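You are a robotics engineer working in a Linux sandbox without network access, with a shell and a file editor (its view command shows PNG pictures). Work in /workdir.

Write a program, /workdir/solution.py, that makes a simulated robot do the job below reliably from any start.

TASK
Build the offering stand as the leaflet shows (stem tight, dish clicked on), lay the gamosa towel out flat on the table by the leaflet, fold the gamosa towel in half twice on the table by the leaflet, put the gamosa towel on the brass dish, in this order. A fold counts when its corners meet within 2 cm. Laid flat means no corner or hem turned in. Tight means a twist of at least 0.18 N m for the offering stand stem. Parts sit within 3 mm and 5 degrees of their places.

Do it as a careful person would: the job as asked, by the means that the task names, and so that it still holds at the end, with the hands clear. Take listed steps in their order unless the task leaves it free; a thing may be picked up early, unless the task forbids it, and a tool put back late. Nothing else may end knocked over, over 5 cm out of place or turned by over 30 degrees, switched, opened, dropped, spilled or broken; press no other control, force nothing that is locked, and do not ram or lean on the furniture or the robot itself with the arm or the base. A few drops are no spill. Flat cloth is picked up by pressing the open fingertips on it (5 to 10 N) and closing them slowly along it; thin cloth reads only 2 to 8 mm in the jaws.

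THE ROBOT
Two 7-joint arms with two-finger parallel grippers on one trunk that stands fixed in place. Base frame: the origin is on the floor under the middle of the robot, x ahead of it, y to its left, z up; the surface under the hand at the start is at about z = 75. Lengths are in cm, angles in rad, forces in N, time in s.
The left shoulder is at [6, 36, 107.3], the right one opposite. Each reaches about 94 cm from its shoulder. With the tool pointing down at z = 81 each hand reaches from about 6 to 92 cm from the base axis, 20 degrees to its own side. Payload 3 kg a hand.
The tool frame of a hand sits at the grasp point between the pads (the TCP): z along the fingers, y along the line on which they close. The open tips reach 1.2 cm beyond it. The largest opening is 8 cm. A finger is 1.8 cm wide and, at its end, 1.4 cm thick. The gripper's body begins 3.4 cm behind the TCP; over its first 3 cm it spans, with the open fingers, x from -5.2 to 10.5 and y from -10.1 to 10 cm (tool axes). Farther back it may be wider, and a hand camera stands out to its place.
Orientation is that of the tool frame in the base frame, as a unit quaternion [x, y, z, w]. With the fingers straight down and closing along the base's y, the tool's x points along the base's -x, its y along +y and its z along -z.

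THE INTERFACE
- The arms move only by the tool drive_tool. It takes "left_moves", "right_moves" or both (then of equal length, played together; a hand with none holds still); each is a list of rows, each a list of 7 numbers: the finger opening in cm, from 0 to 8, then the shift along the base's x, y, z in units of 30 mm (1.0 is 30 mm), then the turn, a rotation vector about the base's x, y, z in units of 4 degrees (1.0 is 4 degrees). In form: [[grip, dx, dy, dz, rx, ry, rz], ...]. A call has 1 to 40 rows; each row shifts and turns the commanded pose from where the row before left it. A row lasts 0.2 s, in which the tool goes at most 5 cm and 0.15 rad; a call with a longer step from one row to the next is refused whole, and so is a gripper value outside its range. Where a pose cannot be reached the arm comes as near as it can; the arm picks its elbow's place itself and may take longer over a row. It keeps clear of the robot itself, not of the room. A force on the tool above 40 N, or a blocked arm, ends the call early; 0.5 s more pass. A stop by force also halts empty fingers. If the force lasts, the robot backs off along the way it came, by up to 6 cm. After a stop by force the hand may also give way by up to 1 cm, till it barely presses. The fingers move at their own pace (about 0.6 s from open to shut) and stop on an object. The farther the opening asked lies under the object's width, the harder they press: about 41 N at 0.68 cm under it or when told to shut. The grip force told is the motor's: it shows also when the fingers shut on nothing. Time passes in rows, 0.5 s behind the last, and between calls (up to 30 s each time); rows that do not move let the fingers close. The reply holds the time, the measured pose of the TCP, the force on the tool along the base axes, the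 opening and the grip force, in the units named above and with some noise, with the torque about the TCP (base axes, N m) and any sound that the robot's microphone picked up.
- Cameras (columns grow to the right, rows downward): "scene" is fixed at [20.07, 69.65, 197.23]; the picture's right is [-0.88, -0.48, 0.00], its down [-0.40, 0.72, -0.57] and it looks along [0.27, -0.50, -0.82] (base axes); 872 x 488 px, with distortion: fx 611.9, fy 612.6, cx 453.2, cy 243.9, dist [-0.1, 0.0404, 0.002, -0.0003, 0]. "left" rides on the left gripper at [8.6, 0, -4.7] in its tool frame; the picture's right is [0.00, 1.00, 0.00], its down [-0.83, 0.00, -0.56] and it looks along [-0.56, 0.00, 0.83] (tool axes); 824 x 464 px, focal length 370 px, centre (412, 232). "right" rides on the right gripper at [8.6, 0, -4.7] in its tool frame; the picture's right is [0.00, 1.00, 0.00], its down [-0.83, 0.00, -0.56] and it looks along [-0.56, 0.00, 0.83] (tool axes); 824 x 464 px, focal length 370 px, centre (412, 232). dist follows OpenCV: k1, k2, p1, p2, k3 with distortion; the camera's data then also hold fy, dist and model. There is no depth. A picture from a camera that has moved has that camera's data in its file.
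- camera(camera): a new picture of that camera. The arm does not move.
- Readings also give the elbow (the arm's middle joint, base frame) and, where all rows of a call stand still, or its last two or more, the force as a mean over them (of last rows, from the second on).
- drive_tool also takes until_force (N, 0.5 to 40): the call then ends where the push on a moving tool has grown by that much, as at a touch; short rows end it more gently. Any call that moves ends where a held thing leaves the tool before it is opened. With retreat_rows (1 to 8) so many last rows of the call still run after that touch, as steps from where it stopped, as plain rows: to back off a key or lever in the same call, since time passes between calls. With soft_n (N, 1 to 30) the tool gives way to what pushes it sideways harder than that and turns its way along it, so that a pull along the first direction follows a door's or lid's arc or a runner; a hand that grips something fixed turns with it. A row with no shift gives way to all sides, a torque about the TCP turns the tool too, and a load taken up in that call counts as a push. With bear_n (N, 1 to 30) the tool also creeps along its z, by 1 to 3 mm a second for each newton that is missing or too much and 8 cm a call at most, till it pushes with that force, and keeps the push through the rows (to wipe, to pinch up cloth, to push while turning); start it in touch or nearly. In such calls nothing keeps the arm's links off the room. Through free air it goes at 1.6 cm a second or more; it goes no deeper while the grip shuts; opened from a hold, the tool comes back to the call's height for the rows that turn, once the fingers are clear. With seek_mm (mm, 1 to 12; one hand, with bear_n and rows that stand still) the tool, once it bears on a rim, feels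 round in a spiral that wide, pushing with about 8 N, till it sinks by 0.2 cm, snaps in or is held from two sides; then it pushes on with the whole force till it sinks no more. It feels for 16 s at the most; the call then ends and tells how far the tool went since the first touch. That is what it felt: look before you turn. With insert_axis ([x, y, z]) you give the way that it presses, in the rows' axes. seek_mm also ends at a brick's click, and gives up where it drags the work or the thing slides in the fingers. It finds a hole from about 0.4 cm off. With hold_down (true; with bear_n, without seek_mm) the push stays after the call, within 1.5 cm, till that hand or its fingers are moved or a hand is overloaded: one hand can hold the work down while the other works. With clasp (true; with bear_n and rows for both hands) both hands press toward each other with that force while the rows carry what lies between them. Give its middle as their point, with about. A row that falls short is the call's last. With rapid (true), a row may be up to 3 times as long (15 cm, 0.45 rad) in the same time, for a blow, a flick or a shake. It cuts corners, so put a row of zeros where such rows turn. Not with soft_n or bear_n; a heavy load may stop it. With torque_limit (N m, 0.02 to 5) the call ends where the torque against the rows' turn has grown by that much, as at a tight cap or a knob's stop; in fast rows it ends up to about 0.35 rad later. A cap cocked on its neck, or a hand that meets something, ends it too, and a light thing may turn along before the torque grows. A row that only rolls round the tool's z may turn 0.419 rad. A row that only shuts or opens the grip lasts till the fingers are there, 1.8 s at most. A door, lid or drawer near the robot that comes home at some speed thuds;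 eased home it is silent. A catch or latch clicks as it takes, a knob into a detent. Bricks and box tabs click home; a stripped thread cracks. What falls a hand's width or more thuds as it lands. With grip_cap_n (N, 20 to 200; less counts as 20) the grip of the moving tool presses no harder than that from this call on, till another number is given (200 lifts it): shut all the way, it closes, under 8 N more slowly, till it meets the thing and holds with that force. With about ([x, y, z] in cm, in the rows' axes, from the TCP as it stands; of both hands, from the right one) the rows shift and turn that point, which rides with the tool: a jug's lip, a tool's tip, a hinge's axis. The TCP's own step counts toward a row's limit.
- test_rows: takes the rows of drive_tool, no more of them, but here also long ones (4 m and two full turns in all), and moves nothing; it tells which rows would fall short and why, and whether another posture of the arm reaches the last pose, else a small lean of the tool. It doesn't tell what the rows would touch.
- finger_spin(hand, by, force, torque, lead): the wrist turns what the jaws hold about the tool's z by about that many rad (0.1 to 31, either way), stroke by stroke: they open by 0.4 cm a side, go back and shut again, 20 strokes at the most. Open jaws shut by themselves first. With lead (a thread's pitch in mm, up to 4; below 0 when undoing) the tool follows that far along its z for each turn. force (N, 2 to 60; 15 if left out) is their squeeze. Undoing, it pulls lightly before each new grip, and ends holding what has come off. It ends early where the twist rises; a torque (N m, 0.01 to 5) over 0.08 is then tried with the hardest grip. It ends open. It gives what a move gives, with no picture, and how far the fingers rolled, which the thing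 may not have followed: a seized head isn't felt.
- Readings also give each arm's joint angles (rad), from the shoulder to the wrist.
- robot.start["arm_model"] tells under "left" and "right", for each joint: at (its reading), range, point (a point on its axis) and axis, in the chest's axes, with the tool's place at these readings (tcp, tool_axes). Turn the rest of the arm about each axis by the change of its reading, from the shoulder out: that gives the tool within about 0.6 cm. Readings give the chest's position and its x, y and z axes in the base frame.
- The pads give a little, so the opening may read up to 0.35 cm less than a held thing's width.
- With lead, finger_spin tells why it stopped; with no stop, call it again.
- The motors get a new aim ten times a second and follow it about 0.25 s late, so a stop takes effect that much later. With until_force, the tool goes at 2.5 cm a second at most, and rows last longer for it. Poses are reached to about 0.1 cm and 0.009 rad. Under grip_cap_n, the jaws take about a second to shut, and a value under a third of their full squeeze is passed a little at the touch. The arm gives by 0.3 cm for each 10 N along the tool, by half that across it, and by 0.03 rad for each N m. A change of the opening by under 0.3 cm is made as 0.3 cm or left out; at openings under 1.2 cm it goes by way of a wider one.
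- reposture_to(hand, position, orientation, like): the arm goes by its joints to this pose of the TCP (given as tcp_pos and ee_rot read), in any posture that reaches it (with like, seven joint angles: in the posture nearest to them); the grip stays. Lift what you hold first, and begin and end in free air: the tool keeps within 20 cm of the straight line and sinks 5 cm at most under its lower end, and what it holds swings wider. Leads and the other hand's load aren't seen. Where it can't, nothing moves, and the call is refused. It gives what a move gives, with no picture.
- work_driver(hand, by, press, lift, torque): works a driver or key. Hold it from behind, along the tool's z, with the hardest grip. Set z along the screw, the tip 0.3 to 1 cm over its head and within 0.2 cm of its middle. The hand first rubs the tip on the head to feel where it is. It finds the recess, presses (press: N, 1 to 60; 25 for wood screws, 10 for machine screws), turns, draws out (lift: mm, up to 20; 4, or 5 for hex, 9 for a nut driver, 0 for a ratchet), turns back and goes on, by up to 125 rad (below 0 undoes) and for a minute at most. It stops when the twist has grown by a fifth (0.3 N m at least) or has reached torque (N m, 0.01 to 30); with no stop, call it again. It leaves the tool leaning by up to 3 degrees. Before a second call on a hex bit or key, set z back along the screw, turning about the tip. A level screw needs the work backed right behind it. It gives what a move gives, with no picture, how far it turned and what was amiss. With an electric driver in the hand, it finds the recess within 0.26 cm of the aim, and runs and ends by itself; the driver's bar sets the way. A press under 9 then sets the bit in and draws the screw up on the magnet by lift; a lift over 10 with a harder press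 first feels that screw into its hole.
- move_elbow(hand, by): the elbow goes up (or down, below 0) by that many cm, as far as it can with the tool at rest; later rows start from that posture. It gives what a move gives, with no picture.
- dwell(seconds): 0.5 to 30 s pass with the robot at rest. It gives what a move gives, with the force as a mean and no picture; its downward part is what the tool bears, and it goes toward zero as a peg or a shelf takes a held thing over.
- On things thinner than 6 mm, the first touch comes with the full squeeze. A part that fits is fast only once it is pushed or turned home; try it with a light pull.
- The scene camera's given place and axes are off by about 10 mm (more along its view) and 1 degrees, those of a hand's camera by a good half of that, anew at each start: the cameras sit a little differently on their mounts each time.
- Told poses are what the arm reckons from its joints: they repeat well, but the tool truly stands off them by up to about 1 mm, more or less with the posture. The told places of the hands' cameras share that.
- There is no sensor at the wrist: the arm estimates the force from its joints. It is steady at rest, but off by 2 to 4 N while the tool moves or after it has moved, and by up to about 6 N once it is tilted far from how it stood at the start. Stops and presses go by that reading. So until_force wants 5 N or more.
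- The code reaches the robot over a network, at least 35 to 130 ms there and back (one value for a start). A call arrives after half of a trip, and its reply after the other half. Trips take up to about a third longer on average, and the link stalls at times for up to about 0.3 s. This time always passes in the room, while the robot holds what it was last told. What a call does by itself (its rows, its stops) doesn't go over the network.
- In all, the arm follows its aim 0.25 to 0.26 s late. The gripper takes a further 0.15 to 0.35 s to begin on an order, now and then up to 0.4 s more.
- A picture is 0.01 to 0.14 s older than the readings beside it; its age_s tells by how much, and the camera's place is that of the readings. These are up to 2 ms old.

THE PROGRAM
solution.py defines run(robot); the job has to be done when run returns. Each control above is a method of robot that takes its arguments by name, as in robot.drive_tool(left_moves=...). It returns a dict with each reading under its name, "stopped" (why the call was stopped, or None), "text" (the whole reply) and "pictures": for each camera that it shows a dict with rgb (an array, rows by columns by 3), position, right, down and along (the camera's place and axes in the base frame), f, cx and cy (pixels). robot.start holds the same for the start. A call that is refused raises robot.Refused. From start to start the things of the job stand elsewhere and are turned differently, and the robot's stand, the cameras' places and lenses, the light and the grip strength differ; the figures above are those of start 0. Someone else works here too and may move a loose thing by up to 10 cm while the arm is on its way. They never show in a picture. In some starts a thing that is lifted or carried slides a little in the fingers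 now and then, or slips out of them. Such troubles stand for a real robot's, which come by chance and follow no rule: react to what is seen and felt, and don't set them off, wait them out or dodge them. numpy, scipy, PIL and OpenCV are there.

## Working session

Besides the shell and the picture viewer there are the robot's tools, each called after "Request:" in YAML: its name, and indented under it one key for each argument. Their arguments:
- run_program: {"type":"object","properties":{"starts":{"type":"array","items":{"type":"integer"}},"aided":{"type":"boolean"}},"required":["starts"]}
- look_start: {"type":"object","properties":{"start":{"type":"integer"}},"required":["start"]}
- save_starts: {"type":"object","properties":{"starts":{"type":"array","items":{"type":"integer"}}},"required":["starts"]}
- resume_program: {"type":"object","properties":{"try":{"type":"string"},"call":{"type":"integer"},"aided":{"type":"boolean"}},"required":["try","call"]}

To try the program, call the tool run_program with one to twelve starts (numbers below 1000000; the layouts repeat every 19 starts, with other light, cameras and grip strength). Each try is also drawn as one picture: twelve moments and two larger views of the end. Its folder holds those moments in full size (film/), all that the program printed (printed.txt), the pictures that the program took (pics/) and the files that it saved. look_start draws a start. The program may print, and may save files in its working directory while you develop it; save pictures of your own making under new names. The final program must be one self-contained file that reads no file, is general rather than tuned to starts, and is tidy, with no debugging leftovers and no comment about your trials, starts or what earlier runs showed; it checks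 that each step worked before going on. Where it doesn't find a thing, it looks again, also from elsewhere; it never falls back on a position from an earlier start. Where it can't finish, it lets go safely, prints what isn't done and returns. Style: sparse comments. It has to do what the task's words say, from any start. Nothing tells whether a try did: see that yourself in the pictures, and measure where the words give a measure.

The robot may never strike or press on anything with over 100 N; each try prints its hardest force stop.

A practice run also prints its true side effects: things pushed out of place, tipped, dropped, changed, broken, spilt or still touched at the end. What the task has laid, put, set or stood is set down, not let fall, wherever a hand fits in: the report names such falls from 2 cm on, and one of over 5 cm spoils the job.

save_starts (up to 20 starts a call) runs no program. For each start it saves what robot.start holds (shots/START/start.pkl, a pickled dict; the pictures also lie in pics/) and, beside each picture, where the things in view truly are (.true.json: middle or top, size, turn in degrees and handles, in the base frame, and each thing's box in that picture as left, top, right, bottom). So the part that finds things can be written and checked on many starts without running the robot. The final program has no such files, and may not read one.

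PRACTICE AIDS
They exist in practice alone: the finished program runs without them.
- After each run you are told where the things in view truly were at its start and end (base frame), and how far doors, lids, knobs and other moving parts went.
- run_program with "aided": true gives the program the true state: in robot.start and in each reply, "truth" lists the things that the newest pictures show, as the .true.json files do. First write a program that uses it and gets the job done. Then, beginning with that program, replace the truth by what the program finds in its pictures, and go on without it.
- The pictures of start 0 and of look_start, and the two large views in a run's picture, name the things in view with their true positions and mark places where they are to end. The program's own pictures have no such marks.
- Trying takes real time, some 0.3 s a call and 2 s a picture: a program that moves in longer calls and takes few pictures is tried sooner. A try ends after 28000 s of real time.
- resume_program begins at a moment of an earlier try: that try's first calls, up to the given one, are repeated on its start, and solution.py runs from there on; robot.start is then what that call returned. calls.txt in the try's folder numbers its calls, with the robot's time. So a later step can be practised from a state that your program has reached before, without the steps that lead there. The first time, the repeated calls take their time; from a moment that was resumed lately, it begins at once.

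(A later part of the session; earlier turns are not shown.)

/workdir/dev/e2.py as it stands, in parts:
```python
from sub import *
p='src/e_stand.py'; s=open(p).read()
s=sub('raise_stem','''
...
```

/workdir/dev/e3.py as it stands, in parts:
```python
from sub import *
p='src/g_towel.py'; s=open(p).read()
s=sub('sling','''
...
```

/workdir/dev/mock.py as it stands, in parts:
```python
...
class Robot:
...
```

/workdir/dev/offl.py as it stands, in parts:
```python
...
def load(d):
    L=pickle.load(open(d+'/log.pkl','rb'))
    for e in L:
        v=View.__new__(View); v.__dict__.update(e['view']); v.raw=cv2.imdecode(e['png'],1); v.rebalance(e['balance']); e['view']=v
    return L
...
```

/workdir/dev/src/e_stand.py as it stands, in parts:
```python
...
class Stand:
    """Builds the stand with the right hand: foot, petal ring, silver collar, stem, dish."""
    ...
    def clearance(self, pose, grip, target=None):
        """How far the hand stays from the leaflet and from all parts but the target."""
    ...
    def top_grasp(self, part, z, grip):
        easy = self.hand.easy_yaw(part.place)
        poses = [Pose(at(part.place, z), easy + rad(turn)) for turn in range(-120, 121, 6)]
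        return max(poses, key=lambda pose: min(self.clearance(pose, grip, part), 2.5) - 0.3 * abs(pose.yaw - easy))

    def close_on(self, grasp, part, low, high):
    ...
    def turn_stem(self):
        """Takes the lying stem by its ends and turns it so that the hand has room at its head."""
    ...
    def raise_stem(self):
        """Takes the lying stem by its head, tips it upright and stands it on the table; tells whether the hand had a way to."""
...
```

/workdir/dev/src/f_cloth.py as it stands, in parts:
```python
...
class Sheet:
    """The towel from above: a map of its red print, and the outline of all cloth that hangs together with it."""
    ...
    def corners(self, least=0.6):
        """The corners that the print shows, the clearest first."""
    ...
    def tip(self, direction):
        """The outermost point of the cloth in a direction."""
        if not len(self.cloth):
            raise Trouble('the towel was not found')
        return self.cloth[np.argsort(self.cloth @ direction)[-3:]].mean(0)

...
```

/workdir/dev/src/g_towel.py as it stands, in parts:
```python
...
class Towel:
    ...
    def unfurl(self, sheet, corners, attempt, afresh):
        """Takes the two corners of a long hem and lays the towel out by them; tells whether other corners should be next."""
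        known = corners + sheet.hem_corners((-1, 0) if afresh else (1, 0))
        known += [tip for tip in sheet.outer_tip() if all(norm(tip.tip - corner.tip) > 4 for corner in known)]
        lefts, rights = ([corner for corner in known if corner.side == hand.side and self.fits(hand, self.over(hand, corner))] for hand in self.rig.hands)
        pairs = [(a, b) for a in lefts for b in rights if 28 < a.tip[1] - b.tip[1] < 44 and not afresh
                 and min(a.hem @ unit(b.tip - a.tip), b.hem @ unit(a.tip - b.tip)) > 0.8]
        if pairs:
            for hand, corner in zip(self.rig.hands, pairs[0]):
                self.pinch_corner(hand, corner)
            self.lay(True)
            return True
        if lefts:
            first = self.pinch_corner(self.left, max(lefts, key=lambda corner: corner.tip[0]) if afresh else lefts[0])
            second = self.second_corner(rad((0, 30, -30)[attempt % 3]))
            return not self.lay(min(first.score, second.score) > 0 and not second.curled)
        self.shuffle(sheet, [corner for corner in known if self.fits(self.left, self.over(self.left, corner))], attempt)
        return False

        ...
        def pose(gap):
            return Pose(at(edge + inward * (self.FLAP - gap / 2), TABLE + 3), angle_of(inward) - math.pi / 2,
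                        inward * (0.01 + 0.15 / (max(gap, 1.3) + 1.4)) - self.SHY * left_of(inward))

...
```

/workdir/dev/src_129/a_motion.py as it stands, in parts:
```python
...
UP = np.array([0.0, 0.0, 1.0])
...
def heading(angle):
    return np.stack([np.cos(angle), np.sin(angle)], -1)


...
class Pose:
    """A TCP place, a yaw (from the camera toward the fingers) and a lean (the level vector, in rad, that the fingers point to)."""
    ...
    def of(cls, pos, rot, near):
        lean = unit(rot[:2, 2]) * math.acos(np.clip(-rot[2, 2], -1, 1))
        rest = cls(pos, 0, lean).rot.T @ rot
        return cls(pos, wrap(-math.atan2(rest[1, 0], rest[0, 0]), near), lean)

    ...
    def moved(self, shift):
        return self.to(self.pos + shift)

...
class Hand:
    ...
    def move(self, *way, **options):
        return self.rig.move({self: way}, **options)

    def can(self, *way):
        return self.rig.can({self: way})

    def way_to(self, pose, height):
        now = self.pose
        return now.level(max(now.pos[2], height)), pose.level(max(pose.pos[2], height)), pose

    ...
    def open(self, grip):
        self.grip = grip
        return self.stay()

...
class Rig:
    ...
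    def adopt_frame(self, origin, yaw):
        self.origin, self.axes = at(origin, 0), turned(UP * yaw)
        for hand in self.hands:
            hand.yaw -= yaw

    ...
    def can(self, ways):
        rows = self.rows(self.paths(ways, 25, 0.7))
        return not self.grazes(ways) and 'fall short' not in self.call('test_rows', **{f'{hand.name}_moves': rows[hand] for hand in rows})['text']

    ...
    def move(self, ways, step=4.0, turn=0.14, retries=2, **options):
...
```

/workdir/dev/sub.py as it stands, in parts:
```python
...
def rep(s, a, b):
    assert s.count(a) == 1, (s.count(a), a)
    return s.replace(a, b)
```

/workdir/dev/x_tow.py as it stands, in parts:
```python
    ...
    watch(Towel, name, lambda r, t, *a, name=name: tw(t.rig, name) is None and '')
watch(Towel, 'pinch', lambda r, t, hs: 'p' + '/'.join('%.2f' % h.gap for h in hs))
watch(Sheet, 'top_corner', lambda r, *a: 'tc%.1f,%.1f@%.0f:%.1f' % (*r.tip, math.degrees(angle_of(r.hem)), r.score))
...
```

Request:
run_program:
  starts: [190,191,192,194,195,197,198,199,203,205,206,179]
  aided: true

```text
start 190: the program crashed; ended at 420 s after 255 calls; force stops 0; side effects: xo towel is still touched; picture: runs/131_start190/film.png
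truly, at the start (base frame, cm): offering stand foot middle [77.1, -29.2, 80.3], turned -91.0 degrees; petal ring middle [59.9, -17.0, 75.6], turned -21.0 degrees; silver collar middle [61.4, -27.8, 76.0], turned -9.0 degrees; offering stand stem middle [60.2, -37.5, 77.4], turned -160.0 degrees; brass dish middle [74.0, -4.0, 76.7], turned -90.0 degrees; gamosa towel middle [67.5, 26.8, 76.9], its own corners [[61.2, 30.7, 76.1], [61.1, 17.8, 78.3], [70.0, 12.1, 76.1], [73.4, 31.9, 75.1]], 28% lying open; table by the leaflet top [74.5, 0.0, 75.0], turned -90.0 degrees; brass dish top [74.0, -4.0, 76.5], turned -90.0 degrees
truly, at the end (base frame, cm): offering stand foot middle [77.3, -28.8, 80.3], turned -93.0 degrees; brass dish middle [77.3, -28.8, 91.7], turned -90.0 degrees; gamosa towel middle [67.7, 28.2, 76.9], its own corners [[66.0, 37.7, 75.8], [70.1, 17.7, 75.1], [62.6, 11.1, 77.3], [69.9, 33.7, 75.1]], 26% lying open; table by the leaflet top [74.5, 0.0, 75.0], turned -90.0 degrees; brass dish top [77.3, -28.8, 91.5], turned -90.0 degrees; offering stand leaflet middle [100.0, 0.0, 88.3], turned -90.0 degrees

  !call 88 it slipped out of the fingers [('r', [8.0, -36.1, 83.4], 0.0)] []
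Could not put the stem on the rod: it slipped out of the fingers.
STATE 232 {'dish': [25.28, -28.65]} real 365 cpu 16 drive_ 158/288s camera 46/39s repost 3/8s test_r 25/8s robot 360 <> ot18,12L p0.27 SHUF <> ot11,12R 
END real 449 cpu 18 drive_ 177/363s camera 48/41s repost 4/10s test_r 25/8s dwell 1/2s robot 419
Traceback (most recent call last):
  File "solution.py", line 1912, in run
    try: _run(robot)
         ~~~~^^^^^^^
  File "solution.py", line 1816, in run
    Towel(rig, stand.dish.place).serve()
    ~~~~~~~~~~~~~~~~~~~~~~~~~~~~~~~~~~^^
  File "solution.py", line 1802, in serve
    return self.offer(self.fold_along(self.fold_across(*self.spread())))
                                                        ~~~~~~~~~~~^^
  File "solution.py", line 1581, in spread
    relaid = self.unfurl(sheet, corners, attempt, afresh)
  File "solution.py", line 1544, in unfurl
    first = self.pinch_corner(self.left, max(lefts, key=lambda corner: corner.tip[0]) if afresh else lefts[0])
  File "solution.py", line 1365, in pinch_corner
    if self.pinch({hand: self.over(hand, corner, inset, 2.1 if corner.curled else 5)}, force):
       ~~~~~~~~~~^^^^^^^^^^^^^^^^^^^^^^^^^^^^^^^^^^^^^^^^^^^^^^^^^^^^^^^^^^^^^^^^^^^^^^^^^^^^
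  File "solution.py", line 1858, in g
    s = show(r, *a, **k)
TypeError: <lambda>() takes 3 positional arguments but 4 were given

start 191: the program crashed; ended at 321 s after 192 calls; force stops 0; side effects: xo towel is still touched; picture: runs/131_start191/film.png
truly, at the start (base frame, cm): offering stand foot middle [70.2, -34.2, 80.3], turned -90.0 degrees; petal ring middle [55.2, -24.2, 75.6], turned 9.0 degrees; silver collar middle [54.6, -32.8, 76.0], turned -16.0 degrees; offering stand stem middle [54.6, -42.1, 77.4], turned -167.0 degrees; brass dish middle [69.0, -9.0, 76.7], turned -90.0 degrees; gamosa towel middle [62.5, 21.8, 76.9], its own corners [[56.2, 25.7, 76.1], [56.1, 12.8, 78.3], [65.0, 7.1, 76.1], [68.4, 26.9, 75.1]], 28% lying open; table by the leaflet top [69.5, -5.0, 75.0], turned -90.0 degrees; brass dish top [69.0, -9.0, 76.5], turned -90.0 degrees
truly, at the end (base frame, cm): offering stand foot middle [71.4, -33.1, 80.3], turned -110.0 degrees; brass dish middle [71.4, -33.1, 91.8], turned -119.0 degrees; gamosa towel middle [62.5, 21.8, 77.0], its own corners [[56.2, 25.7, 76.1], [56.0, 12.7, 78.4], [66.3, 8.0, 78.2], [68.4, 26.9, 75.1]], 26% lying open; table by the leaflet top [69.5, -5.0, 75.0], turned -90.0 degrees; brass dish top [71.4, -33.1, 91.5], turned -119.0 degrees; offering stand leaflet middle [95.0, -5.0, 88.3], turned -90.0 degrees
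STATE 182 {'dish': [23.92, -28.5]} real 333 cpu 10 drive_ 131/275s camera 36/32s repost 2/5s test_r 13/5s robot 296 <17.7,11.3R0.6> ot18,12R <17.5,12.1R0.4 8.9,16.9L0.4> 
END real 367 cpu 12 drive_ 138/304s camera 38/33s repost 3/7s test_r 13/5s robot 320
Traceback (most recent call last):
  File "solution.py", line 1912, in run
    try: _run(robot)
         ~~~~^^^^^^^
  File "solution.py", line 1816, in run
    Towel(rig, stand.dish.place).serve()
    ~~~~~~~~~~~~~~~~~~~~~~~~~~~~~~~~~~^^
  File "solution.py", line 1802, in serve
    return self.offer(self.fold_along(self.fold_across(*self.spread())))
                                                        ~~~~~~~~~~~^^
  File "solution.py", line 1581, in spread
    relaid = self.unfurl(sheet, corners, attempt, afresh)
  File "solution.py", line 1544, in unfurl
    first = self.pinch_corner(self.left, max(lefts, key=lambda corner: corner.tip[0]) if afresh else lefts[0])
  File "solution.py", line 1365, in pinch_corner
    if self.pinch({hand: self.over(hand, corner, inset, 2.1 if corner.curled else 5)}, force):
       ~~~~~~~~~~^^^^^^^^^^^^^^^^^^^^^^^^^^^^^^^^^^^^^^^^^^^^^^^^^^^^^^^^^^^^^^^^^^^^^^^^^^^^
  File "solution.py", line 1858, in g
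    s = show(r, *a, **k)
TypeError: <lambda>() takes 3 positional arguments but 4 were given

start 192: the program crashed; ended at 332 s after 198 calls; force stops 0; side effects: xo towel is still touched; picture: runs/131_start192/film.png
truly, at the start (base frame, cm): offering stand foot middle [65.0, -30.5, 80.3], turned -90.0 degrees; petal ring middle [48.4, -17.5, 75.6], turned 8.0 degrees; silver collar middle [50.0, -28.0, 76.0], turned 5.0 degrees; offering stand stem middle [49.0, -37.3, 77.4], turned -170.0 degrees; brass dish middle [64.0, -4.0, 76.7], turned -90.0 degrees; gamosa towel middle [57.5, 26.8, 76.9], its own corners [[51.2, 30.7, 76.1], [51.1, 17.8, 78.3], [60.0, 12.1, 76.1], [63.4, 31.9, 75.1]], 28% lying open; table by the leaflet top [64.5, 0.0, 75.0], turned -90.0 degrees; brass dish top [64.0, -4.0, 76.5], turned -90.0 degrees
truly, at the end (base frame, cm): offering stand foot middle [67.8, -28.9, 80.3], turned -126.0 degrees; petal ring middle [67.8, -29.0, 82.0], turned -29.0 degrees; silver collar middle [67.8, -29.0, 83.6], turned -29.0 degrees; brass dish middle [67.8, -28.9, 91.8], turned -135.0 degrees; gamosa towel middle [57.5, 26.8, 77.0], its own corners [[51.2, 30.7, 76.1], [51.1, 17.8, 78.4], [61.0, 12.7, 78.7], [63.4, 31.9, 75.1]], 26% lying open; table by the leaflet top [64.5, 0.0, 75.0], turned -90.0 degrees; brass dish top [67.8, -28.9, 91.5], turned -135.0 degrees; offering stand leaflet middle [90.0, 0.0, 88.3], turned -90.0 degrees
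STATE 188 {'dish': [25.29, -28.83]} real 402 cpu 10 drive_ 137/340s camera 36/33s repost 2/6s test_r 13/8s robot 311 <17.6,11.9R0.8> ot18,12R <17.5,12.6R0.5 8.8,17.6L0.4> 
END real 428 cpu 11 drive_ 144/361s camera 38/35s repost 3/8s test_r 13/8s robot 332
Traceback (most recent call last):
  File "solution.py", line 1912, in run
    try: _run(robot)
         ~~~~^^^^^^^
  File "solution.py", line 1816, in run
    Towel(rig, stand.dish.place).serve()
    ~~~~~~~~~~~~~~~~~~~~~~~~~~~~~~~~~~^^
  File "solution.py", line 1802, in serve
    return self.offer(self.fold_along(self.fold_across(*self.spread())))
                                                        ~~~~~~~~~~~^^
  File "solution.py", line 1581, in spread
    relaid = self.unfurl(sheet, corners, attempt, afresh)
  File "solution.py", line 1544, in unfurl
    first = self.pinch_corner(self.left, max(lefts, key=lambda corner: corner.tip[0]) if afresh else lefts[0])
  File "solution.py", line 1365, in pinch_corner
    if self.pinch({hand: self.over(hand, corner, inset, 2.1 if corner.curled else 5)}, force):
       ~~~~~~~~~~^^^^^^^^^^^^^^^^^^^^^^^^^^^^^^^^^^^^^^^^^^^^^^^^^^^^^^^^^^^^^^^^^^^^^^^^^^^^
  File "solution.py", line 1858, in g
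    s = show(r, *a, **k)
TypeError: <lambda>() takes 3 positional arguments but 4 were given

start 194: the program crashed; ended at 305 s after 195 calls; force stops 0; side effects: xo towel is still touched; picture: runs/131_start194/film.png
truly, at the start (base frame, cm): offering stand foot middle [60.0, -35.5, 80.3], turned -90.0 degrees; petal ring middle [46.0, -24.7, 75.6], turned 20.0 degrees; silver collar middle [44.3, -33.3, 76.0], turned 2.0 degrees; offering stand stem middle [42.0, -42.9, 77.4], turned -153.0 degrees; brass dish middle [59.0, -9.0, 76.7], turned -90.0 degrees; gamosa towel middle [52.5, 21.8, 76.9], its own corners [[46.3, 25.7, 76.1], [46.1, 12.8, 78.3], [55.0, 7.0, 76.1], [58.4, 26.8, 75.1]], 28% lying open; table by the leaflet top [59.5, -5.0, 75.0], turned -90.0 degrees; brass dish top [59.0, -9.0, 76.5], turned -90.0 degrees; offering stand leaflet middle [85.0, -5.0, 88.3], turned -90.0 degrees
truly, at the end (base frame, cm): offering stand foot middle [60.1, -35.2, 80.3], turned -86.0 degrees; petal ring middle [60.1, -35.1, 82.0], turned 26.0 degrees; silver collar middle [60.1, -35.2, 83.6], turned 6.0 degrees; offering stand stem middle [60.1, -35.2, 87.9], turned -129.0 degrees; brass dish middle [60.1, -35.2, 91.7], turned -141.0 degrees; gamosa towel middle [52.5, 21.8, 77.0], its own corners [[46.3, 25.7, 76.1], [46.1, 12.7, 78.4], [56.3, 7.9, 78.5], [58.4, 26.8, 75.1]], 26% lying open; table by the leaflet top [59.5, -5.0, 75.0], turned -90.0 degrees; brass dish top [60.1, -35.2, 91.5], turned -141.0 degrees; offering stand leaflet middle [85.0, -5.0, 88.3], turned -90.0 degrees
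STATE 183 {'dish': [22.52, -30.78]} real 318 cpu 10 drive_ 132/258s camera 36/30s repost 2/7s test_r 13/8s robot 283 <17.3,11.6R0.9> ot18,12R <17.4,12.1R0.5 9.0,16.7L0.4> 
END real 343 cpu 11 drive_ 141/279s camera 38/32s repost 3/9s test_r 13/8s robot 305
Traceback (most recent call last):
  File "solution.py", line 1912, in run
    try: _run(robot)
         ~~~~^^^^^^^
  File "solution.py", line 1816, in run
    Towel(rig, stand.dish.place).serve()
    ~~~~~~~~~~~~~~~~~~~~~~~~~~~~~~~~~~^^
  File "solution.py", line 1802, in serve
    return self.offer(self.fold_along(self.fold_across(*self.spread())))
                                                        ~~~~~~~~~~~^^
  File "solution.py", line 1581, in spread
    relaid = self.unfurl(sheet, corners, attempt, afresh)
  File "solution.py", line 1544, in unfurl
    first = self.pinch_corner(self.left, max(lefts, key=lambda corner: corner.tip[0]) if afresh else lefts[0])
  File "solution.py", line 1365, in pinch_corner
    if self.pinch({hand: self.over(hand, corner, inset, 2.1 if corner.curled else 5)}, force):
       ~~~~~~~~~~^^^^^^^^^^^^^^^^^^^^^^^^^^^^^^^^^^^^^^^^^^^^^^^^^^^^^^^^^^^^^^^^^^^^^^^^^^^^
  File "solution.py", line 1858, in g
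    s = show(r, *a, **k)
TypeError: <lambda>() takes 3 positional arguments but 4 were given

start 195: the program crashed; ended at 367 s after 225 calls; force stops 0; side effects: xo towel is still touched; picture: runs/131_start195/film.png
truly, at the start (base frame, cm): offering stand foot middle [61.0, -39.9, 80.3], turned -91.0 degrees; petal ring middle [43.5, -27.0, 75.6], turned 20.0 degrees; silver collar middle [43.2, -37.3, 76.0], turned -3.0 degrees; offering stand stem middle [45.6, -47.0, 77.5], turned -105.0 degrees; brass dish middle [59.0, -14.0, 76.7], turned -90.0 degrees; gamosa towel middle [52.5, 16.8, 76.9], its own corners [[46.2, 20.7, 76.1], [46.1, 7.8, 78.3], [55.0, 2.1, 76.1], [58.4, 21.9, 75.1]], 28% lying open; table by the leaflet top [59.5, -10.0, 75.0], turned -90.0 degrees; brass dish top [59.0, -14.0, 76.5], turned -90.0 degrees; offering stand leaflet middle [85.0, -10.0, 88.3], turned -90.0 degrees
truly, at the end (base frame, cm): offering stand foot middle [60.6, -39.9, 80.3], turned -91.0 degrees; brass dish middle [60.6, -39.9, 91.7], turned -124.0 degrees; gamosa towel middle [52.5, 16.8, 77.0], its own corners [[46.2, 20.7, 76.1], [45.9, 7.7, 78.4], [56.4, 2.9, 78.1], [58.4, 21.9, 75.1]], 26% lying open; table by the leaflet top [59.5, -10.0, 75.0], turned -90.0 degrees; brass dish top [60.6, -39.9, 91.5], turned -124.0 degrees; offering stand leaflet middle [85.0, -10.0, 88.3], turned -90.0 degrees

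  !call 167 it slipped out of the fingers [('r', [8.5, 2.2, 89.9], 0.0)] []
Could not click the dish on: it slipped out of the fingers.
STATE 215 {'dish': [23.18, -30.32]} real 366 cpu 10 drive_ 148/303s camera 43/38s repost 3/7s test_r 21/5s robot 343 <17.2,11.3R0.9> ot18,12R <17.5,12.2R0.4 9.1,16.6L0.4> 
END real 393 cpu 11 drive_ 155/325s camera 45/40s repost 4/9s test_r 21/5s robot 367
Traceback (most recent call last):
  File "solution.py", line 1912, in run
    try: _run(robot)
         ~~~~^^^^^^^
  File "solution.py", line 1816, in run
    Towel(rig, stand.dish.place).serve()
    ~~~~~~~~~~~~~~~~~~~~~~~~~~~~~~~~~~^^
  File "solution.py", line 1802, in serve
    return self.offer(self.fold_along(self.fold_across(*self.spread())))
                                                        ~~~~~~~~~~~^^
  File "solution.py", line 1581, in spread
    relaid = self.unfurl(sheet, corners, attempt, afresh)
  File "solution.py", line 1544, in unfurl
    first = self.pinch_corner(self.left, max(lefts, key=lambda corner: corner.tip[0]) if afresh else lefts[0])
  File "solution.py", line 1365, in pinch_corner
    if self.pinch({hand: self.over(hand, corner, inset, 2.1 if corner.curled else 5)}, force):
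       ~~~~~~~~~~^^^^^^^^^^^^^^^^^^^^^^^^^^^^^^^^^^^^^^^^^^^^^^^^^^^^^^^^^^^^^^^^^^^^^^^^^^^^
  File "solution.py", line 1858, in g
    s = show(r, *a, **k)
TypeError: <lambda>() takes 3 positional arguments but 4 were given

start 197: the program crashed; ended at 321 s after 198 calls; force stops 0; side effects: xo towel is still touched; picture: runs/131_start197/film.png
truly, at the start (base frame, cm): offering stand foot middle [54.1, -35.2, 80.3], turned -89.0 degrees; petal ring middle [42.4, -23.0, 75.6], turned 6.0 degrees; silver collar middle [40.3, -33.6, 76.0], turned 2.0 degrees; offering stand stem middle [36.5, -42.3, 77.4], turned -161.0 degrees; brass dish middle [54.0, -9.0, 76.7], turned -90.0 degrees; gamosa towel middle [47.5, 21.8, 76.9], its own corners [[41.3, 25.7, 76.1], [41.1, 12.8, 78.3], [50.0, 7.0, 76.1], [53.4, 26.8, 75.1]], 28% lying open; table by the leaflet top [54.5, -5.0, 75.0], turned -90.0 degrees; brass dish top [54.0, -9.0, 76.5], turned -90.0 degrees; offering stand leaflet middle [80.0, -5.0, 88.3], turned -90.0 degrees; jar lid middle [95.0, -5.0, 86.1], turned 102.0 degrees; jar lid middle [106.0, 1.0, 81.1], turned 81.0 degrees
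truly, at the end (base frame, cm): brass dish middle [54.4, -37.2, 91.7], turned -123.0 degrees; gamosa towel middle [47.5, 21.8, 77.0], its own corners [[41.3, 25.7, 76.1], [40.9, 12.6, 78.4], [50.1, 7.8, 78.3], [53.4, 26.8, 75.1]], 26% lying open; table by the leaflet top [54.5, -5.0, 75.0], turned -90.0 degrees; brass dish top [54.4, -37.2, 91.5], turned -123.0 degrees; offering stand leaflet middle [80.0, -5.0, 88.3], turned -90.0 degrees
STATE 186 {'dish': [22.15, -32.18]} real 330 cpu 10 drive_ 135/274s camera 36/32s repost 2/6s test_r 13/3s robot 295 <17.5,11.8R1.0> ot18,12R <17.7,12.5R0.4 9.1,17.3L0.4> 
END real 362 cpu 11 drive_ 144/302s camera 38/34s repost 3/7s test_r 13/3s robot 320
Traceback (most recent call last):
  File "solution.py", line 1912, in run
    try: _run(robot)
         ~~~~^^^^^^^
  File "solution.py", line 1816, in run
    Towel(rig, stand.dish.place).serve()
    ~~~~~~~~~~~~~~~~~~~~~~~~~~~~~~~~~~^^
  File "solution.py", line 1802, in serve
    return self.offer(self.fold_along(self.fold_across(*self.spread())))
                                                        ~~~~~~~~~~~^^
  File "solution.py", line 1581, in spread
    relaid = self.unfurl(sheet, corners, attempt, afresh)
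  File "solution.py", line 1544, in unfurl
    first = self.pinch_corner(self.left, max(lefts, key=lambda corner: corner.tip[0]) if afresh else lefts[0])
  File "solution.py", line 1365, in pinch_corner
    if self.pinch({hand: self.over(hand, corner, inset, 2.1 if corner.curled else 5)}, force):
       ~~~~~~~~~~^^^^^^^^^^^^^^^^^^^^^^^^^^^^^^^^^^^^^^^^^^^^^^^^^^^^^^^^^^^^^^^^^^^^^^^^^^^^
  File "solution.py", line 1858, in g
    s = show(r, *a, **k)
TypeError: <lambda>() takes 3 positional arguments but 4 were given

start 198: the program crashed; ended at 305 s after 198 calls; force stops 0; side effects: xo towel is still touched; picture: runs/131_start198/film.png
truly, at the start (base frame, cm): offering stand foot middle [53.9, -29.9, 80.3], turned -87.0 degrees; petal ring middle [39.5, -19.8, 75.6], turned 3.0 degrees; silver collar middle [40.3, -27.2, 76.0], turned -9.0 degrees; offering stand stem middle [39.0, -37.1, 77.4], turned -150.0 degrees; brass dish middle [54.0, -4.0, 76.7], turned -90.0 degrees; gamosa towel middle [47.5, 26.8, 76.9], its own corners [[41.3, 30.7, 76.1], [41.1, 17.8, 78.3], [50.0, 12.0, 76.1], [53.4, 31.8, 75.1]], 28% lying open; table by the leaflet top [54.5, 0.0, 75.0], turned -90.0 degrees; brass dish top [54.0, -4.0, 76.5], turned -90.0 degrees; offering stand leaflet middle [80.0, 0.0, 88.3], turned -90.0 degrees; jar lid middle [95.0, 0.0, 86.1], turned 102.0 degrees
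truly, at the end (base frame, cm): brass dish middle [54.2, -30.5, 91.7], turned -141.0 degrees; gamosa towel middle [47.5, 26.8, 77.0], its own corners [[41.3, 30.7, 76.1], [41.0, 17.7, 78.4], [48.6, 13.0, 77.9], [53.4, 31.8, 75.1]], 26% lying open; table by the leaflet top [54.5, 0.0, 75.0], turned -90.0 degrees; brass dish top [54.2, -30.5, 91.5], turned -141.0 degrees; offering stand leaflet middle [80.0, 0.0, 88.3], turned -90.0 degrees
STATE 188 {'dish': [21.15, -30.35]} real 340 cpu 10 drive_ 137/283s camera 36/32s repost 2/6s test_r 13/4s robot 284 <17.2,11.8R0.9> ot17,12R <17.2,12.4R0.4 8.7,17.2L0.4> 
END real 365 cpu 11 drive_ 144/304s camera 38/34s repost 3/8s test_r 13/4s robot 305
Traceback (most recent call last):
  File "solution.py", line 1912, in run
    try: _run(robot)
         ~~~~^^^^^^^
  File "solution.py", line 1816, in run
    Towel(rig, stand.dish.place).serve()
    ~~~~~~~~~~~~~~~~~~~~~~~~~~~~~~~~~~^^
  File "solution.py", line 1802, in serve
    return self.offer(self.fold_along(self.fold_across(*self.spread())))
                                                        ~~~~~~~~~~~^^
  File "solution.py", line 1581, in spread
    relaid = self.unfurl(sheet, corners, attempt, afresh)
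  File "solution.py", line 1544, in unfurl
    first = self.pinch_corner(self.left, max(lefts, key=lambda corner: corner.tip[0]) if afresh else lefts[0])
  File "solution.py", line 1365, in pinch_corner
    if self.pinch({hand: self.over(hand, corner, inset, 2.1 if corner.curled else 5)}, force):
       ~~~~~~~~~~^^^^^^^^^^^^^^^^^^^^^^^^^^^^^^^^^^^^^^^^^^^^^^^^^^^^^^^^^^^^^^^^^^^^^^^^^^^^
  File "solution.py", line 1858, in g
    s = show(r, *a, **k)
TypeError: <lambda>() takes 3 positional arguments but 4 were given

start 199: the program crashed; ended at 333 s after 229 calls; force stops 0; side effects: xo towel is still touched; picture: runs/131_start199/film.png
truly, at the start (base frame, cm): offering stand foot middle [50.0, -35.5, 80.3], turned -90.0 degrees; petal ring middle [35.0, -22.3, 75.6], turned 8.0 degrees; silver collar middle [35.6, -31.8, 76.0], turned -3.0 degrees; offering stand stem middle [31.3, -43.0, 77.4], turned -171.0 degrees; brass dish middle [49.0, -9.0, 76.7], turned -90.0 degrees; gamosa towel middle [42.5, 21.8, 76.9], its own corners [[36.2, 25.7, 76.1], [36.1, 12.8, 78.3], [45.0, 7.1, 76.1], [48.4, 26.8, 75.1]], 28% lying open; table by the leaflet top [49.5, -5.0, 75.0], turned -90.0 degrees; brass dish top [49.0, -9.0, 76.5], turned -90.0 degrees; offering stand leaflet middle [75.0, -5.0, 88.3], turned -90.0 degrees
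truly, at the end (base frame, cm): brass dish middle [50.4, -35.2, 91.7], turned -105.0 degrees; gamosa towel middle [42.5, 21.8, 77.0], its own corners [[36.2, 25.7, 76.1], [35.9, 12.7, 78.4], [46.2, 7.5, 78.0], [48.4, 26.8, 75.1]], 26% lying open; table by the leaflet top [49.5, -5.0, 75.0], turned -90.0 degrees; brass dish top [50.4, -35.2, 91.5], turned -105.0 degrees; offering stand leaflet middle [75.0, -5.0, 88.3], turned -90.0 degrees
Could not put the stem on the rod: the stem was not between the fingers.
STATE 217 {'dish': [22.85, -30.25]} real 348 cpu 13 drive_ 141/272s camera 42/38s repost 3/6s test_r 31/13s robot 312 <17.4,11.9R0.8> ot18,12R <17.7,12.5R0.5 9.1,17.3L0.4> 
END real 374 cpu 14 drive_ 150/294s camera 44/39s repost 4/8s test_r 31/13s robot 332
Traceback (most recent call last):
  File "solution.py", line 1912, in run
    try: _run(robot)
         ~~~~^^^^^^^
  File "solution.py", line 1816, in run
    Towel(rig, stand.dish.place).serve()
    ~~~~~~~~~~~~~~~~~~~~~~~~~~~~~~~~~~^^
  File "solution.py", line 1802, in serve
    return self.offer(self.fold_along(self.fold_across(*self.spread())))
                                                        ~~~~~~~~~~~^^
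  File "solution.py", line 1581, in spread
    relaid = self.unfurl(sheet, corners, attempt, afresh)
  File "solution.py", line 1544, in unfurl
    first = self.pinch_corner(self.left, max(lefts, key=lambda corner: corner.tip[0]) if afresh else lefts[0])
  File "solution.py", line 1365, in pinch_corner
    if self.pinch({hand: self.over(hand, corner, inset, 2.1 if corner.curled else 5)}, force):
       ~~~~~~~~~~^^^^^^^^^^^^^^^^^^^^^^^^^^^^^^^^^^^^^^^^^^^^^^^^^^^^^^^^^^^^^^^^^^^^^^^^^^^^
  File "solution.py", line 1858, in g
    s = show(r, *a, **k)
TypeError: <lambda>() takes 3 positional arguments but 4 were given

start 203: the program crashed; ended at 326 s after 194 calls; force stops 0; side effects: xo towel is still touched; picture: runs/131_start203/film.png
truly, at the start (base frame, cm): offering stand foot middle [61.3, -19.3, 80.3], turned -89.0 degrees; petal ring middle [42.3, -7.1, 75.6], turned 2.0 degrees; silver collar middle [42.7, -18.5, 76.0], turned -10.0 degrees; offering stand stem middle [44.0, -27.7, 77.4], turned -175.0 degrees; brass dish middle [59.0, 6.0, 76.7], turned -90.0 degrees; gamosa towel middle [52.5, 36.8, 76.9], its own corners [[46.2, 40.7, 76.1], [46.1, 27.8, 78.3], [54.9, 22.1, 76.1], [58.3, 41.9, 75.1]], 28% lying open; table by the leaflet top [59.5, 10.0, 75.0], turned -90.0 degrees; brass dish top [59.0, 6.0, 76.5], turned -90.0 degrees; offering stand leaflet middle [85.0, 10.0, 88.3], turned -90.0 degrees
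truly, at the end (base frame, cm): offering stand foot middle [61.6, -18.3, 80.3], turned -124.0 degrees; brass dish middle [61.6, -18.3, 91.8], turned -135.0 degrees; gamosa towel middle [52.5, 36.8, 77.0], its own corners [[46.2, 40.7, 76.1], [46.0, 27.6, 78.4], [56.1, 22.5, 78.3], [58.4, 41.9, 75.1]], 26% lying open; table by the leaflet top [59.5, 10.0, 75.0], turned -90.0 degrees; brass dish top [61.6, -18.3, 91.5], turned -135.0 degrees; offering stand leaflet middle [85.0, 10.0, 88.3], turned -90.0 degrees
STATE 182 {'dish': [24.22, -28.39]} real 396 cpu 10 drive_ 131/342s camera 36/31s repost 2/5s test_r 13/4s robot 299 <17.3,12.2R1.0> ot18,12R <17.3,12.5R0.5 9.0,17.4L0.4> 
END real 439 cpu 11 drive_ 140/379s camera 38/33s repost 3/8s test_r 13/4s robot 325
Traceback (most recent call last):
  File "solution.py", line 1912, in run
    try: _run(robot)
         ~~~~^^^^^^^
  File "solution.py", line 1816, in run
    Towel(rig, stand.dish.place).serve()
    ~~~~~~~~~~~~~~~~~~~~~~~~~~~~~~~~~~^^
  File "solution.py", line 1802, in serve
    return self.offer(self.fold_along(self.fold_across(*self.spread())))
                                                        ~~~~~~~~~~~^^
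  File "solution.py", line 1581, in spread
    relaid = self.unfurl(sheet, corners, attempt, afresh)
  File "solution.py", line 1544, in unfurl
    first = self.pinch_corner(self.left, max(lefts, key=lambda corner: corner.tip[0]) if afresh else lefts[0])
  File "solution.py", line 1365, in pinch_corner
    if self.pinch({hand: self.over(hand, corner, inset, 2.1 if corner.curled else 5)}, force):
       ~~~~~~~~~~^^^^^^^^^^^^^^^^^^^^^^^^^^^^^^^^^^^^^^^^^^^^^^^^^^^^^^^^^^^^^^^^^^^^^^^^^^^^
  File "solution.py", line 1858, in g
    s = show(r, *a, **k)
TypeError: <lambda>() takes 3 positional arguments but 4 were given

start 205: the program ran to its end; ended at 313 s after 277 calls; force stops 0; side effects: none; picture: runs/131_start205/film.png
truly, at the start (base frame, cm): offering stand foot middle [50.0, -35.5, 80.3], turned -90.0 degrees; petal ring middle [35.3, -23.1, 75.6], turned 12.0 degrees; silver collar middle [33.9, -32.6, 76.0], turned -20.0 degrees; offering stand stem middle [34.8, -41.8, 77.4], turned -164.0 degrees; brass dish middle [49.0, -9.0, 76.7], turned -90.0 degrees; gamosa towel middle [42.5, 21.8, 76.9], its own corners [[36.2, 25.7, 76.1], [36.1, 12.8, 78.3], [45.0, 7.1, 76.1], [48.4, 26.8, 75.1]], 28% lying open; table by the leaflet top [49.5, -5.0, 75.0], turned -90.0 degrees; brass dish top [49.0, -9.0, 76.5], turned -90.0 degrees; offering stand leaflet middle [75.0, -5.0, 88.3], turned -90.0 degrees
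truly, at the end (base frame, cm): offering stand foot middle [50.0, -35.4, 80.3], turned -90.0 degrees; petal ring middle [50.1, -35.5, 82.0], turned 12.0 degrees; silver collar middle [49.9, -35.4, 83.6], turned -20.0 degrees; offering stand stem middle [33.5, -41.0, 78.3], turned -94.0 degrees; brass dish middle [49.0, -9.0, 76.7], turned -90.0 degrees; gamosa towel middle [42.5, 21.8, 76.9], its own corners [[36.2, 25.7, 76.1], [36.1, 12.8, 78.3], [45.0, 7.1, 76.1], [48.4, 26.8, 75.1]], 28% lying open; table by the leaflet top [49.5, -5.0, 75.0], turned -90.0 degrees; brass dish top [49.0, -9.0, 76.5], turned -90.0 degrees
se was out of reach.

  !call 179 a pose was out of reach [('r', [6.0, -36.1, 82.8], 7.21)] ["right hand out of reach, approached as far as the arm can: row 3 (row 3: the arm would meet the robot's body; short by 0.3 cm and 0.0 rad)"]

  !call 184 a pose was out of reach [('r', [6.0, -36.1, 82.8], 7.21)] ["right hand out of reach, approached as far as the arm can: row 2 (row 2: the arm would meet the robot's body; short by 0.4 cm and 0.0 rad)"]

  !call 189 a pose was out of reach [('r', [6.0, -36.1, 82.8], 7.21)] ["right hand out of reach, approached as far as the arm can: row 2 (row 2: the arm would meet the robot's body; short by 0.5 cm and 0.0 rad)"]
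Could not put the stem on the rod: a pose was out of reach.

  !call 212 a pose was out of reach [('r', [6.1, -36.1, 83.3], 7.21)] ["right hand out of reach, approached as far as the arm can: row 2 (row 2: the arm would meet the robot's body; short by 0.3 cm and 0.0 rad)"]

  !call 217 a pose was out of reach [('r', [6.1, -36.1, 83.3], 7.21)] ["right hand out of reach, approached as far as the arm can: row 1 (row 1: the arm would meet the robot's body; short by 0.4 cm and 0.0 rad)"]

  !call 222 a pose was out of reach [('r', [6.1, -36.1, 83.3], 7.21)] ["right hand out of reach, approached as far as the arm can: row 1 (row 1: the arm would meet the robot's body; short by 0.4 cm and 0.0 rad)"]
Could not put the stem on the rod: a pose was out of reach.

  !call 244 a pose was out of reach [('r', [6.0, -36.2, 84.7], 7.21)] ["right hand out of reach, approached as far as the arm can: row 2 (row 2: the arm would meet the robot's body; short by 0.8 cm and 0.0 rad)"]

  !call 245 a pose was out of reach [('r', [6.0, -36.2, 83.3], 7.21)] ["right hand out of reach, approached as far as the arm can: row 4 (row 4: the arm would meet the robot's body; short by 0.5 cm and 0.0 rad)"]

  !call 250 a pose was out of reach [('r', [6.0, -36.2, 83.3], 7.21)] ["right hand out of reach, approached as far as the arm can: row 1 (row 1: the arm would meet the robot's body; short by 0.5 cm and 0.0 rad)"]

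  !call 255 a pose was out of reach [('r', [6.0, -36.2, 83.3], 7.21)] ["right hand out of reach, approached as far as the arm can: row 1 (row 1: the arm would meet the robot's body; short by 0.5 cm and 0.0 rad)"]
Could not put the stem on the rod: a pose was out of reach.
Not done: put the stem on the rod, and what follows it.

END real 310 cpu 23 drive_ 120/167s camera 55/43s repost 10/17s test_r 44/14s move_e 48/42s robot 313

start 206: the program crashed; ended at 350 s after 219 calls; force stops 0; side effects: xo towel is still touched; picture: runs/131_start206/film.png
truly, at the start (base frame, cm): offering stand foot middle [60.4, -29.3, 80.3], turned -91.0 degrees; petal ring middle [44.4, -16.3, 75.6], turned 20.0 degrees; silver collar middle [46.2, -27.7, 76.0], turned 2.0 degrees; offering stand stem middle [45.3, -37.3, 77.4], turned -168.0 degrees; brass dish middle [59.0, -4.0, 76.7], turned -90.0 degrees; gamosa towel middle [52.5, 26.8, 76.9], its own corners [[46.2, 30.7, 76.1], [46.1, 17.8, 78.3], [55.0, 12.1, 76.1], [58.4, 31.9, 75.1]], 28% lying open; table by the leaflet top [59.5, 0.0, 75.0], turned -90.0 degrees; brass dish top [59.0, -4.0, 76.5], turned -90.0 degrees
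truly, at the end (base frame, cm): offering stand foot middle [60.6, -30.5, 80.3], turned -98.0 degrees; petal ring middle [60.6, -30.6, 82.0], turned 13.0 degrees; silver collar middle [60.6, -30.6, 83.6], turned 3.0 degrees; brass dish middle [60.6, -30.5, 91.7], turned -140.0 degrees; gamosa towel middle [52.5, 26.8, 77.0], its own corners [[46.2, 30.7, 76.1], [46.0, 17.6, 78.4], [55.3, 12.1, 77.7], [58.4, 31.9, 75.1]], 26% lying open; brass dish top [60.6, -30.5, 91.5], turned -140.0 degrees; offering stand leaflet middle [85.0, 0.0, 88.3], turned -90.0 degrees
STATE 207 {'dish': [23.06, -30.42]} real 381 cpu 12 drive_ 146/317s camera 41/36s repost 2/6s test_r 18/5s robot 324 <17.5,12.1R0.9> ot18,12R <17.8,12.3R0.5 9.1,17.4L0.4> 
END real 415 cpu 14 drive_ 155/344s camera 43/38s repost 3/9s test_r 18/5s robot 350
Traceback (most recent call last):
  File "solution.py", line 1912, in run
    try: _run(robot)
         ~~~~^^^^^^^
  File "solution.py", line 1816, in run
    Towel(rig, stand.dish.place).serve()
    ~~~~~~~~~~~~~~~~~~~~~~~~~~~~~~~~~~^^
  File "solution.py", line 1802, in serve
    return self.offer(self.fold_along(self.fold_across(*self.spread())))
                                                        ~~~~~~~~~~~^^
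  File "solution.py", line 1581, in spread
    relaid = self.unfurl(sheet, corners, attempt, afresh)
  File "solution.py", line 1544, in unfurl
    first = self.pinch_corner(self.left, max(lefts, key=lambda corner: corner.tip[0]) if afresh else lefts[0])
  File "solution.py", line 1365, in pinch_corner
    if self.pinch({hand: self.over(hand, corner, inset, 2.1 if corner.curled else 5)}, force):
       ~~~~~~~~~~^^^^^^^^^^^^^^^^^^^^^^^^^^^^^^^^^^^^^^^^^^^^^^^^^^^^^^^^^^^^^^^^^^^^^^^^^^^^
  File "solution.py", line 1858, in g
    s = show(r, *a, **k)
TypeError: <lambda>() takes 3 positional arguments but 4 were given

start 179: the program crashed; ended at 365 s after 237 calls; force stops 0; side effects: xo towel is still touched; picture: runs/131_start179/film.png
truly, at the start (base frame, cm): offering stand foot middle [53.9, -29.9, 80.3], turned -87.0 degrees; petal ring middle [39.5, -19.8, 75.6], turned 3.0 degrees; silver collar middle [40.3, -27.2, 76.0], turned -9.0 degrees; offering stand stem middle [39.0, -37.1, 77.4], turned -150.0 degrees; brass dish middle [54.0, -4.0, 76.7], turned -90.0 degrees; gamosa towel middle [47.5, 26.8, 76.9], its own corners [[41.3, 30.7, 76.1], [41.1, 17.8, 78.3], [50.0, 12.0, 76.1], [53.4, 31.8, 75.1]], 28% lying open; table by the leaflet top [54.5, 0.0, 75.0], turned -90.0 degrees; brass dish top [54.0, -4.0, 76.5], turned -90.0 degrees; offering stand leaflet middle [80.0, 0.0, 88.3], turned -90.0 degrees
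truly, at the end (base frame, cm): offering stand foot middle [54.7, -28.9, 80.3], turned -130.0 degrees; brass dish middle [54.7, -28.9, 91.8], turned -140.0 degrees; gamosa towel middle [47.5, 26.8, 77.0], its own corners [[41.3, 30.7, 76.1], [41.0, 17.8, 78.4], [50.0, 13.3, 79.0], [53.4, 31.8, 75.1]], 26% lying open; table by the leaflet top [54.5, 0.0, 75.0], turned -90.0 degrees; brass dish top [54.7, -28.9, 91.5], turned -140.0 degrees; offering stand leaflet middle [80.0, 0.0, 88.3], turned -90.0 degrees

  !call 53 it slipped out of the fingers [('r', [7.6, -27.1, 87.6], 0.0)] []
Could not put the silver collar on the rod: it slipped out of the fingers.
STATE 225 {'dish': [22.11, -28.87]} real 386 cpu 13 drive_ 159/318s camera 43/38s repost 3/6s test_r 20/7s robot 342 <17.4,12.0R0.9> ot18,12R <17.6,12.4R0.4 8.9,17.3L0.4> 
END real 411 cpu 14 drive_ 168/339s camera 45/39s repost 4/8s test_r 20/7s robot 365
Traceback (most recent call last):
  File "solution.py", line 1912, in run
    try: _run(robot)
         ~~~~^^^^^^^
  File "solution.py", line 1816, in run
    Towel(rig, stand.dish.place).serve()
    ~~~~~~~~~~~~~~~~~~~~~~~~~~~~~~~~~~^^
  File "solution.py", line 1802, in serve
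    return self.offer(self.fold_along(self.fold_across(*self.spread())))
                                                        ~~~~~~~~~~~^^
  File "solution.py", line 1581, in spread
    relaid = self.unfurl(sheet, corners, attempt, afresh)
  File "solution.py", line 1544, in unfurl
    first = self.pinch_corner(self.left, max(lefts, key=lambda corner: corner.tip[0]) if afresh else lefts[0])
  File "solution.py", line 1365, in pinch_corner
    if self.pinch({hand: self.over(hand, corner, inset, 2.1 if corner.curled else 5)}, force):
       ~~~~~~~~~~^^^^^^^^^^^^^^^^^^^^^^^^^^^^^^^^^^^^^^^^^^^^^^^^^^^^^^^^^^^^^^^^^^^^^^^^^^^^
  File "solution.py", line 1858, in g
    s = show(r, *a, **k)
TypeError: <lambda>() takes 3 positional arguments but 4 were given
```

```bash
cd /workdir/dev; head -c 1500 ../runs/131_start205/printed.txt | cut -c1-250; python3 - <<'EOF'
exec(open('offl.py').read())
L=load('../runs/131_start205')
for e in L:
    if 'place_stem' in e['by']: print(e['call'], e['by'][:2], e['pos'].round(1), round(math.degrees(Pose.of(e['pos'],e['rot'],0).yaw)))
L=load('../runs/131_start190')
for e in L:
    if 'spread' in e['by'] and e['by'][0]=='gaze':
        s=Sheet(e['view'],(-4,-14)); print([(c.tip.round(1),c.side,round(c.score,2)) for c in s.corners(.1)])
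EOF
grep -n "ot[0-9]" ../runs/12[49]_start*/printed.txt | sed -E 's/.*start([0-9]+).*robot [0-9]+ (.{40}).*/\1 \2/' | grep -v printed | tr '\n' ';'
```

```text
  !call 80 a pose was out of reach [('r', [6.0, -36.1, 82.8], 7.21)] ["right hand out of reach, approached as far as the arm can: row 4 (row 4: the arm would meet the robot's body; short by 0.4 cm and 0.0 rad)"]

  !call 85 a pose was out of reach [('r', [6.0, -36.1, 82.8], 7.21)] ["right hand out of reach, approached as far as the arm can: row 1 (row 1: the arm would meet the robot's body; short by 0.5 cm and 0.0 rad)"]

  !call 90 a pose was out of reach [('r', [6.0, -36.1, 82.8], 7.21)] ["right hand out of reach, approached as far as the arm can: row 1 (row 1: the arm would meet the robot's body; short by 0.5 cm and 0.0 rad)"]
Could not put the stem on the rod: a pose was out of reach.

  !call 113 a pose was out of reach [('r', [6.0, -36.1, 83.0], 7.21)] ["right hand out of reach, approached as far as the arm can: row 3 (row 3: the arm would meet the robot's body; short by 0.5 cm and 0.0 rad)"]

  !call 118 a pose was out of reach [('r', [6.0, -36.1, 83.0], 7.21)] ["right hand out of reach, approached as far as the arm can: row 3 (row 3: the arm would meet the robot's body; short by 0.5 cm and 0.0 rad)"]

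  !call 123 a pose was out of reach [('r', [6.0, -36.1, 83.0], 7.21)] ["right hand out of reach, approached as far as the arm can: row 3 (row 3: the arm would meet the robot's body; short by 0.5 cm and 0.0 rad)"]
Could not put the stem on the rod: a pose was out of reach.

  !call 145 a pose was out of reach [('r', [6.0, -36.2, 84.5], 7.21)] ["right hand out of reach, a
57 ['overhead', 'find'] [ 11.7 -40.8  93.2] -41
76 ['overhead', 'find'] [ 11.5 -34.   93.2] 20
78 ['pick_upright', 'place_stem'] [  6.  -36.1  87.6] 34
109 ['overhead', 'find'] [ 11.6 -34.   93.2] 20
111 ['pick_upright', 'place_stem'] [  6.  -36.1  87.5] 34
142 ['overhead', 'find'] [ 11.5 -33.9  93.2] 20
144 ['pick_upright', 'place_stem'] [  6.  -36.1  87.5] 35
175 ['overhead', 'find'] [ 11.7 -33.9  93.2] 20
177 ['pick_upright', 'place_stem'] [  6.  -36.1  87.5] 34
208 ['overhead', 'find'] [ 11.6 -33.9  93.2] 20
210 ['pick_upright', 'place_stem'] [  6.1 -36.2  87.6] 35
241 ['overhead', 'find'] [ 11.6 -33.8  93.2] 20
243 ['pick_upright', 'place_stem'] [  6.  -36.1  87.5] 34
[(array([18.2, 11.8]), 1, 0.59), (array([ 6.4, 21.4]), 1, 0.28), (array([23.6, 19. ]), -1, 0.18), (array([21.5, 16.3]), 1, 0.16), (array([10. , 16.6]), -1, 0.14), (array([ 7.7, 18.2]), -1, 0.13)]
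[(array([17.8, 15.9]), -1, 0.39), (array([11.1, 11.5]), 1, 0.27), (array([14. , 14.3]), 1, 0.16), (array([20. , 23.6]), 1, 0.13), (array([19.4, 20.1]), 1, 0.1)]
171 <18.3,12.0R0.6> ot18,12L <18.2,12.6R0.5 ;172 <17.8,11.4R0.7> ot18,12R <17.6,12.1R0.5 ;173 <17.6,12.0R0.9> ot18,12R <17.5,12.5R0.5 ;174 <18.3,12.0R0.8> ot18,12R <18.2,12.5R0.5 ;175 <17.4,11.8R0.9> ot18,12R <17.7,12.4R0.5 ;176 <17.5,11.4R0.9> ot18,12R <17.6,12.2R0.5 ;177 <17.7,11.9R0.8> ot18,12R <17.7,12.4R0.5 ;178 <17.3,12.1R0.9> ot18,12R <17.4,12.7R0.5 ;180 <17.3,12.1R0.7> ot18,12R <17.5,12.6R0.5 ;184 <17.6,12.0R0.9> ot18,12R <17.5,12.5R0.5 ;187 <17.6,12.0R0.9> ot18,12R <17.6,12.6R0.5 ;
```

```bash
cd /workdir/dev; cat > e4.py <<'EOF'
from sub import *
p='src/e_stand.py'; s=open(p).read()
s=rep(s,'''        return max(poses, key=lambda pose: min(self.clearance(pose, grip, part), 2.5) - 0.3 * abs(pose.yaw - easy))
''','''        poses.sort(key=lambda pose: 0.3 * abs(pose.yaw - easy) - min(self.clearance(pose, grip, part), 2.5))
        return next((pose for pose in poses[:30:2] if self.hand.can(*self.hand.way_to(pose.moved(-UP), 93))), poses[0])
''')
open(p,'w').write(s)
p='src/g_towel.py'; s=open(p).read()
s=rep(s,"known = corners + sheet.hem_corners","known = (corners or sheet.corners(0.4)[:1]) + sheet.hem_corners")
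open(p,'w').write(s)
p='x_hook.py'; s=open(p).read()
s=rep(s,"            s = show(r, *a, **k)\n","            try: s = show(r, *a, **k)\n            except Exception as e: s = 'HOOK:%s:%r' % (name, e)\n")
open(p,'w').write(s)
p='x_tow.py'; s=open(p).read()
s=rep(s,"lambda r, t, hs: 'p'","lambda r, t, hs, *a: 'p'")
open(p,'w').write(s)
EOF
python3 e4.py; python3 mock.py | tail -1; python3 - <<'EOF'
# stand smoke test
exec(open('/workdir/dev/mock.py').read().split('import traceback')[0])
X0=37.5; rig = Rig(Robot()); rig.adopt_frame(np.array([X0, 0]), 0); S=Stand(rig)
S.dish.place=np.array([21.5,-4]); S.foot.place=np.array([21.4,-30.]); S.stem.place=np.array([10.6,-37.4]); S.stem.axis=heading(rad(-21)); S.loose=[S.dish,S.foot,S.stem]
S.close_on=lambda g,*a: S.hand.move(g); S.release=lambda *a,**k: None
print(S.top_grasp(S.stem,81,7.2).yaw, S.raise_stem()); S.turn_stem(); print(S.hand.pose.yaw); S.stem.axis=heading(rad(90)); print(S.raise_stem())
EOF
./build.sh x_hook.py x_tow.py x_full.py
```

```text
ok
0.7521562564149552 False
0.1570796326794892
False
1916 ../solution.py
```

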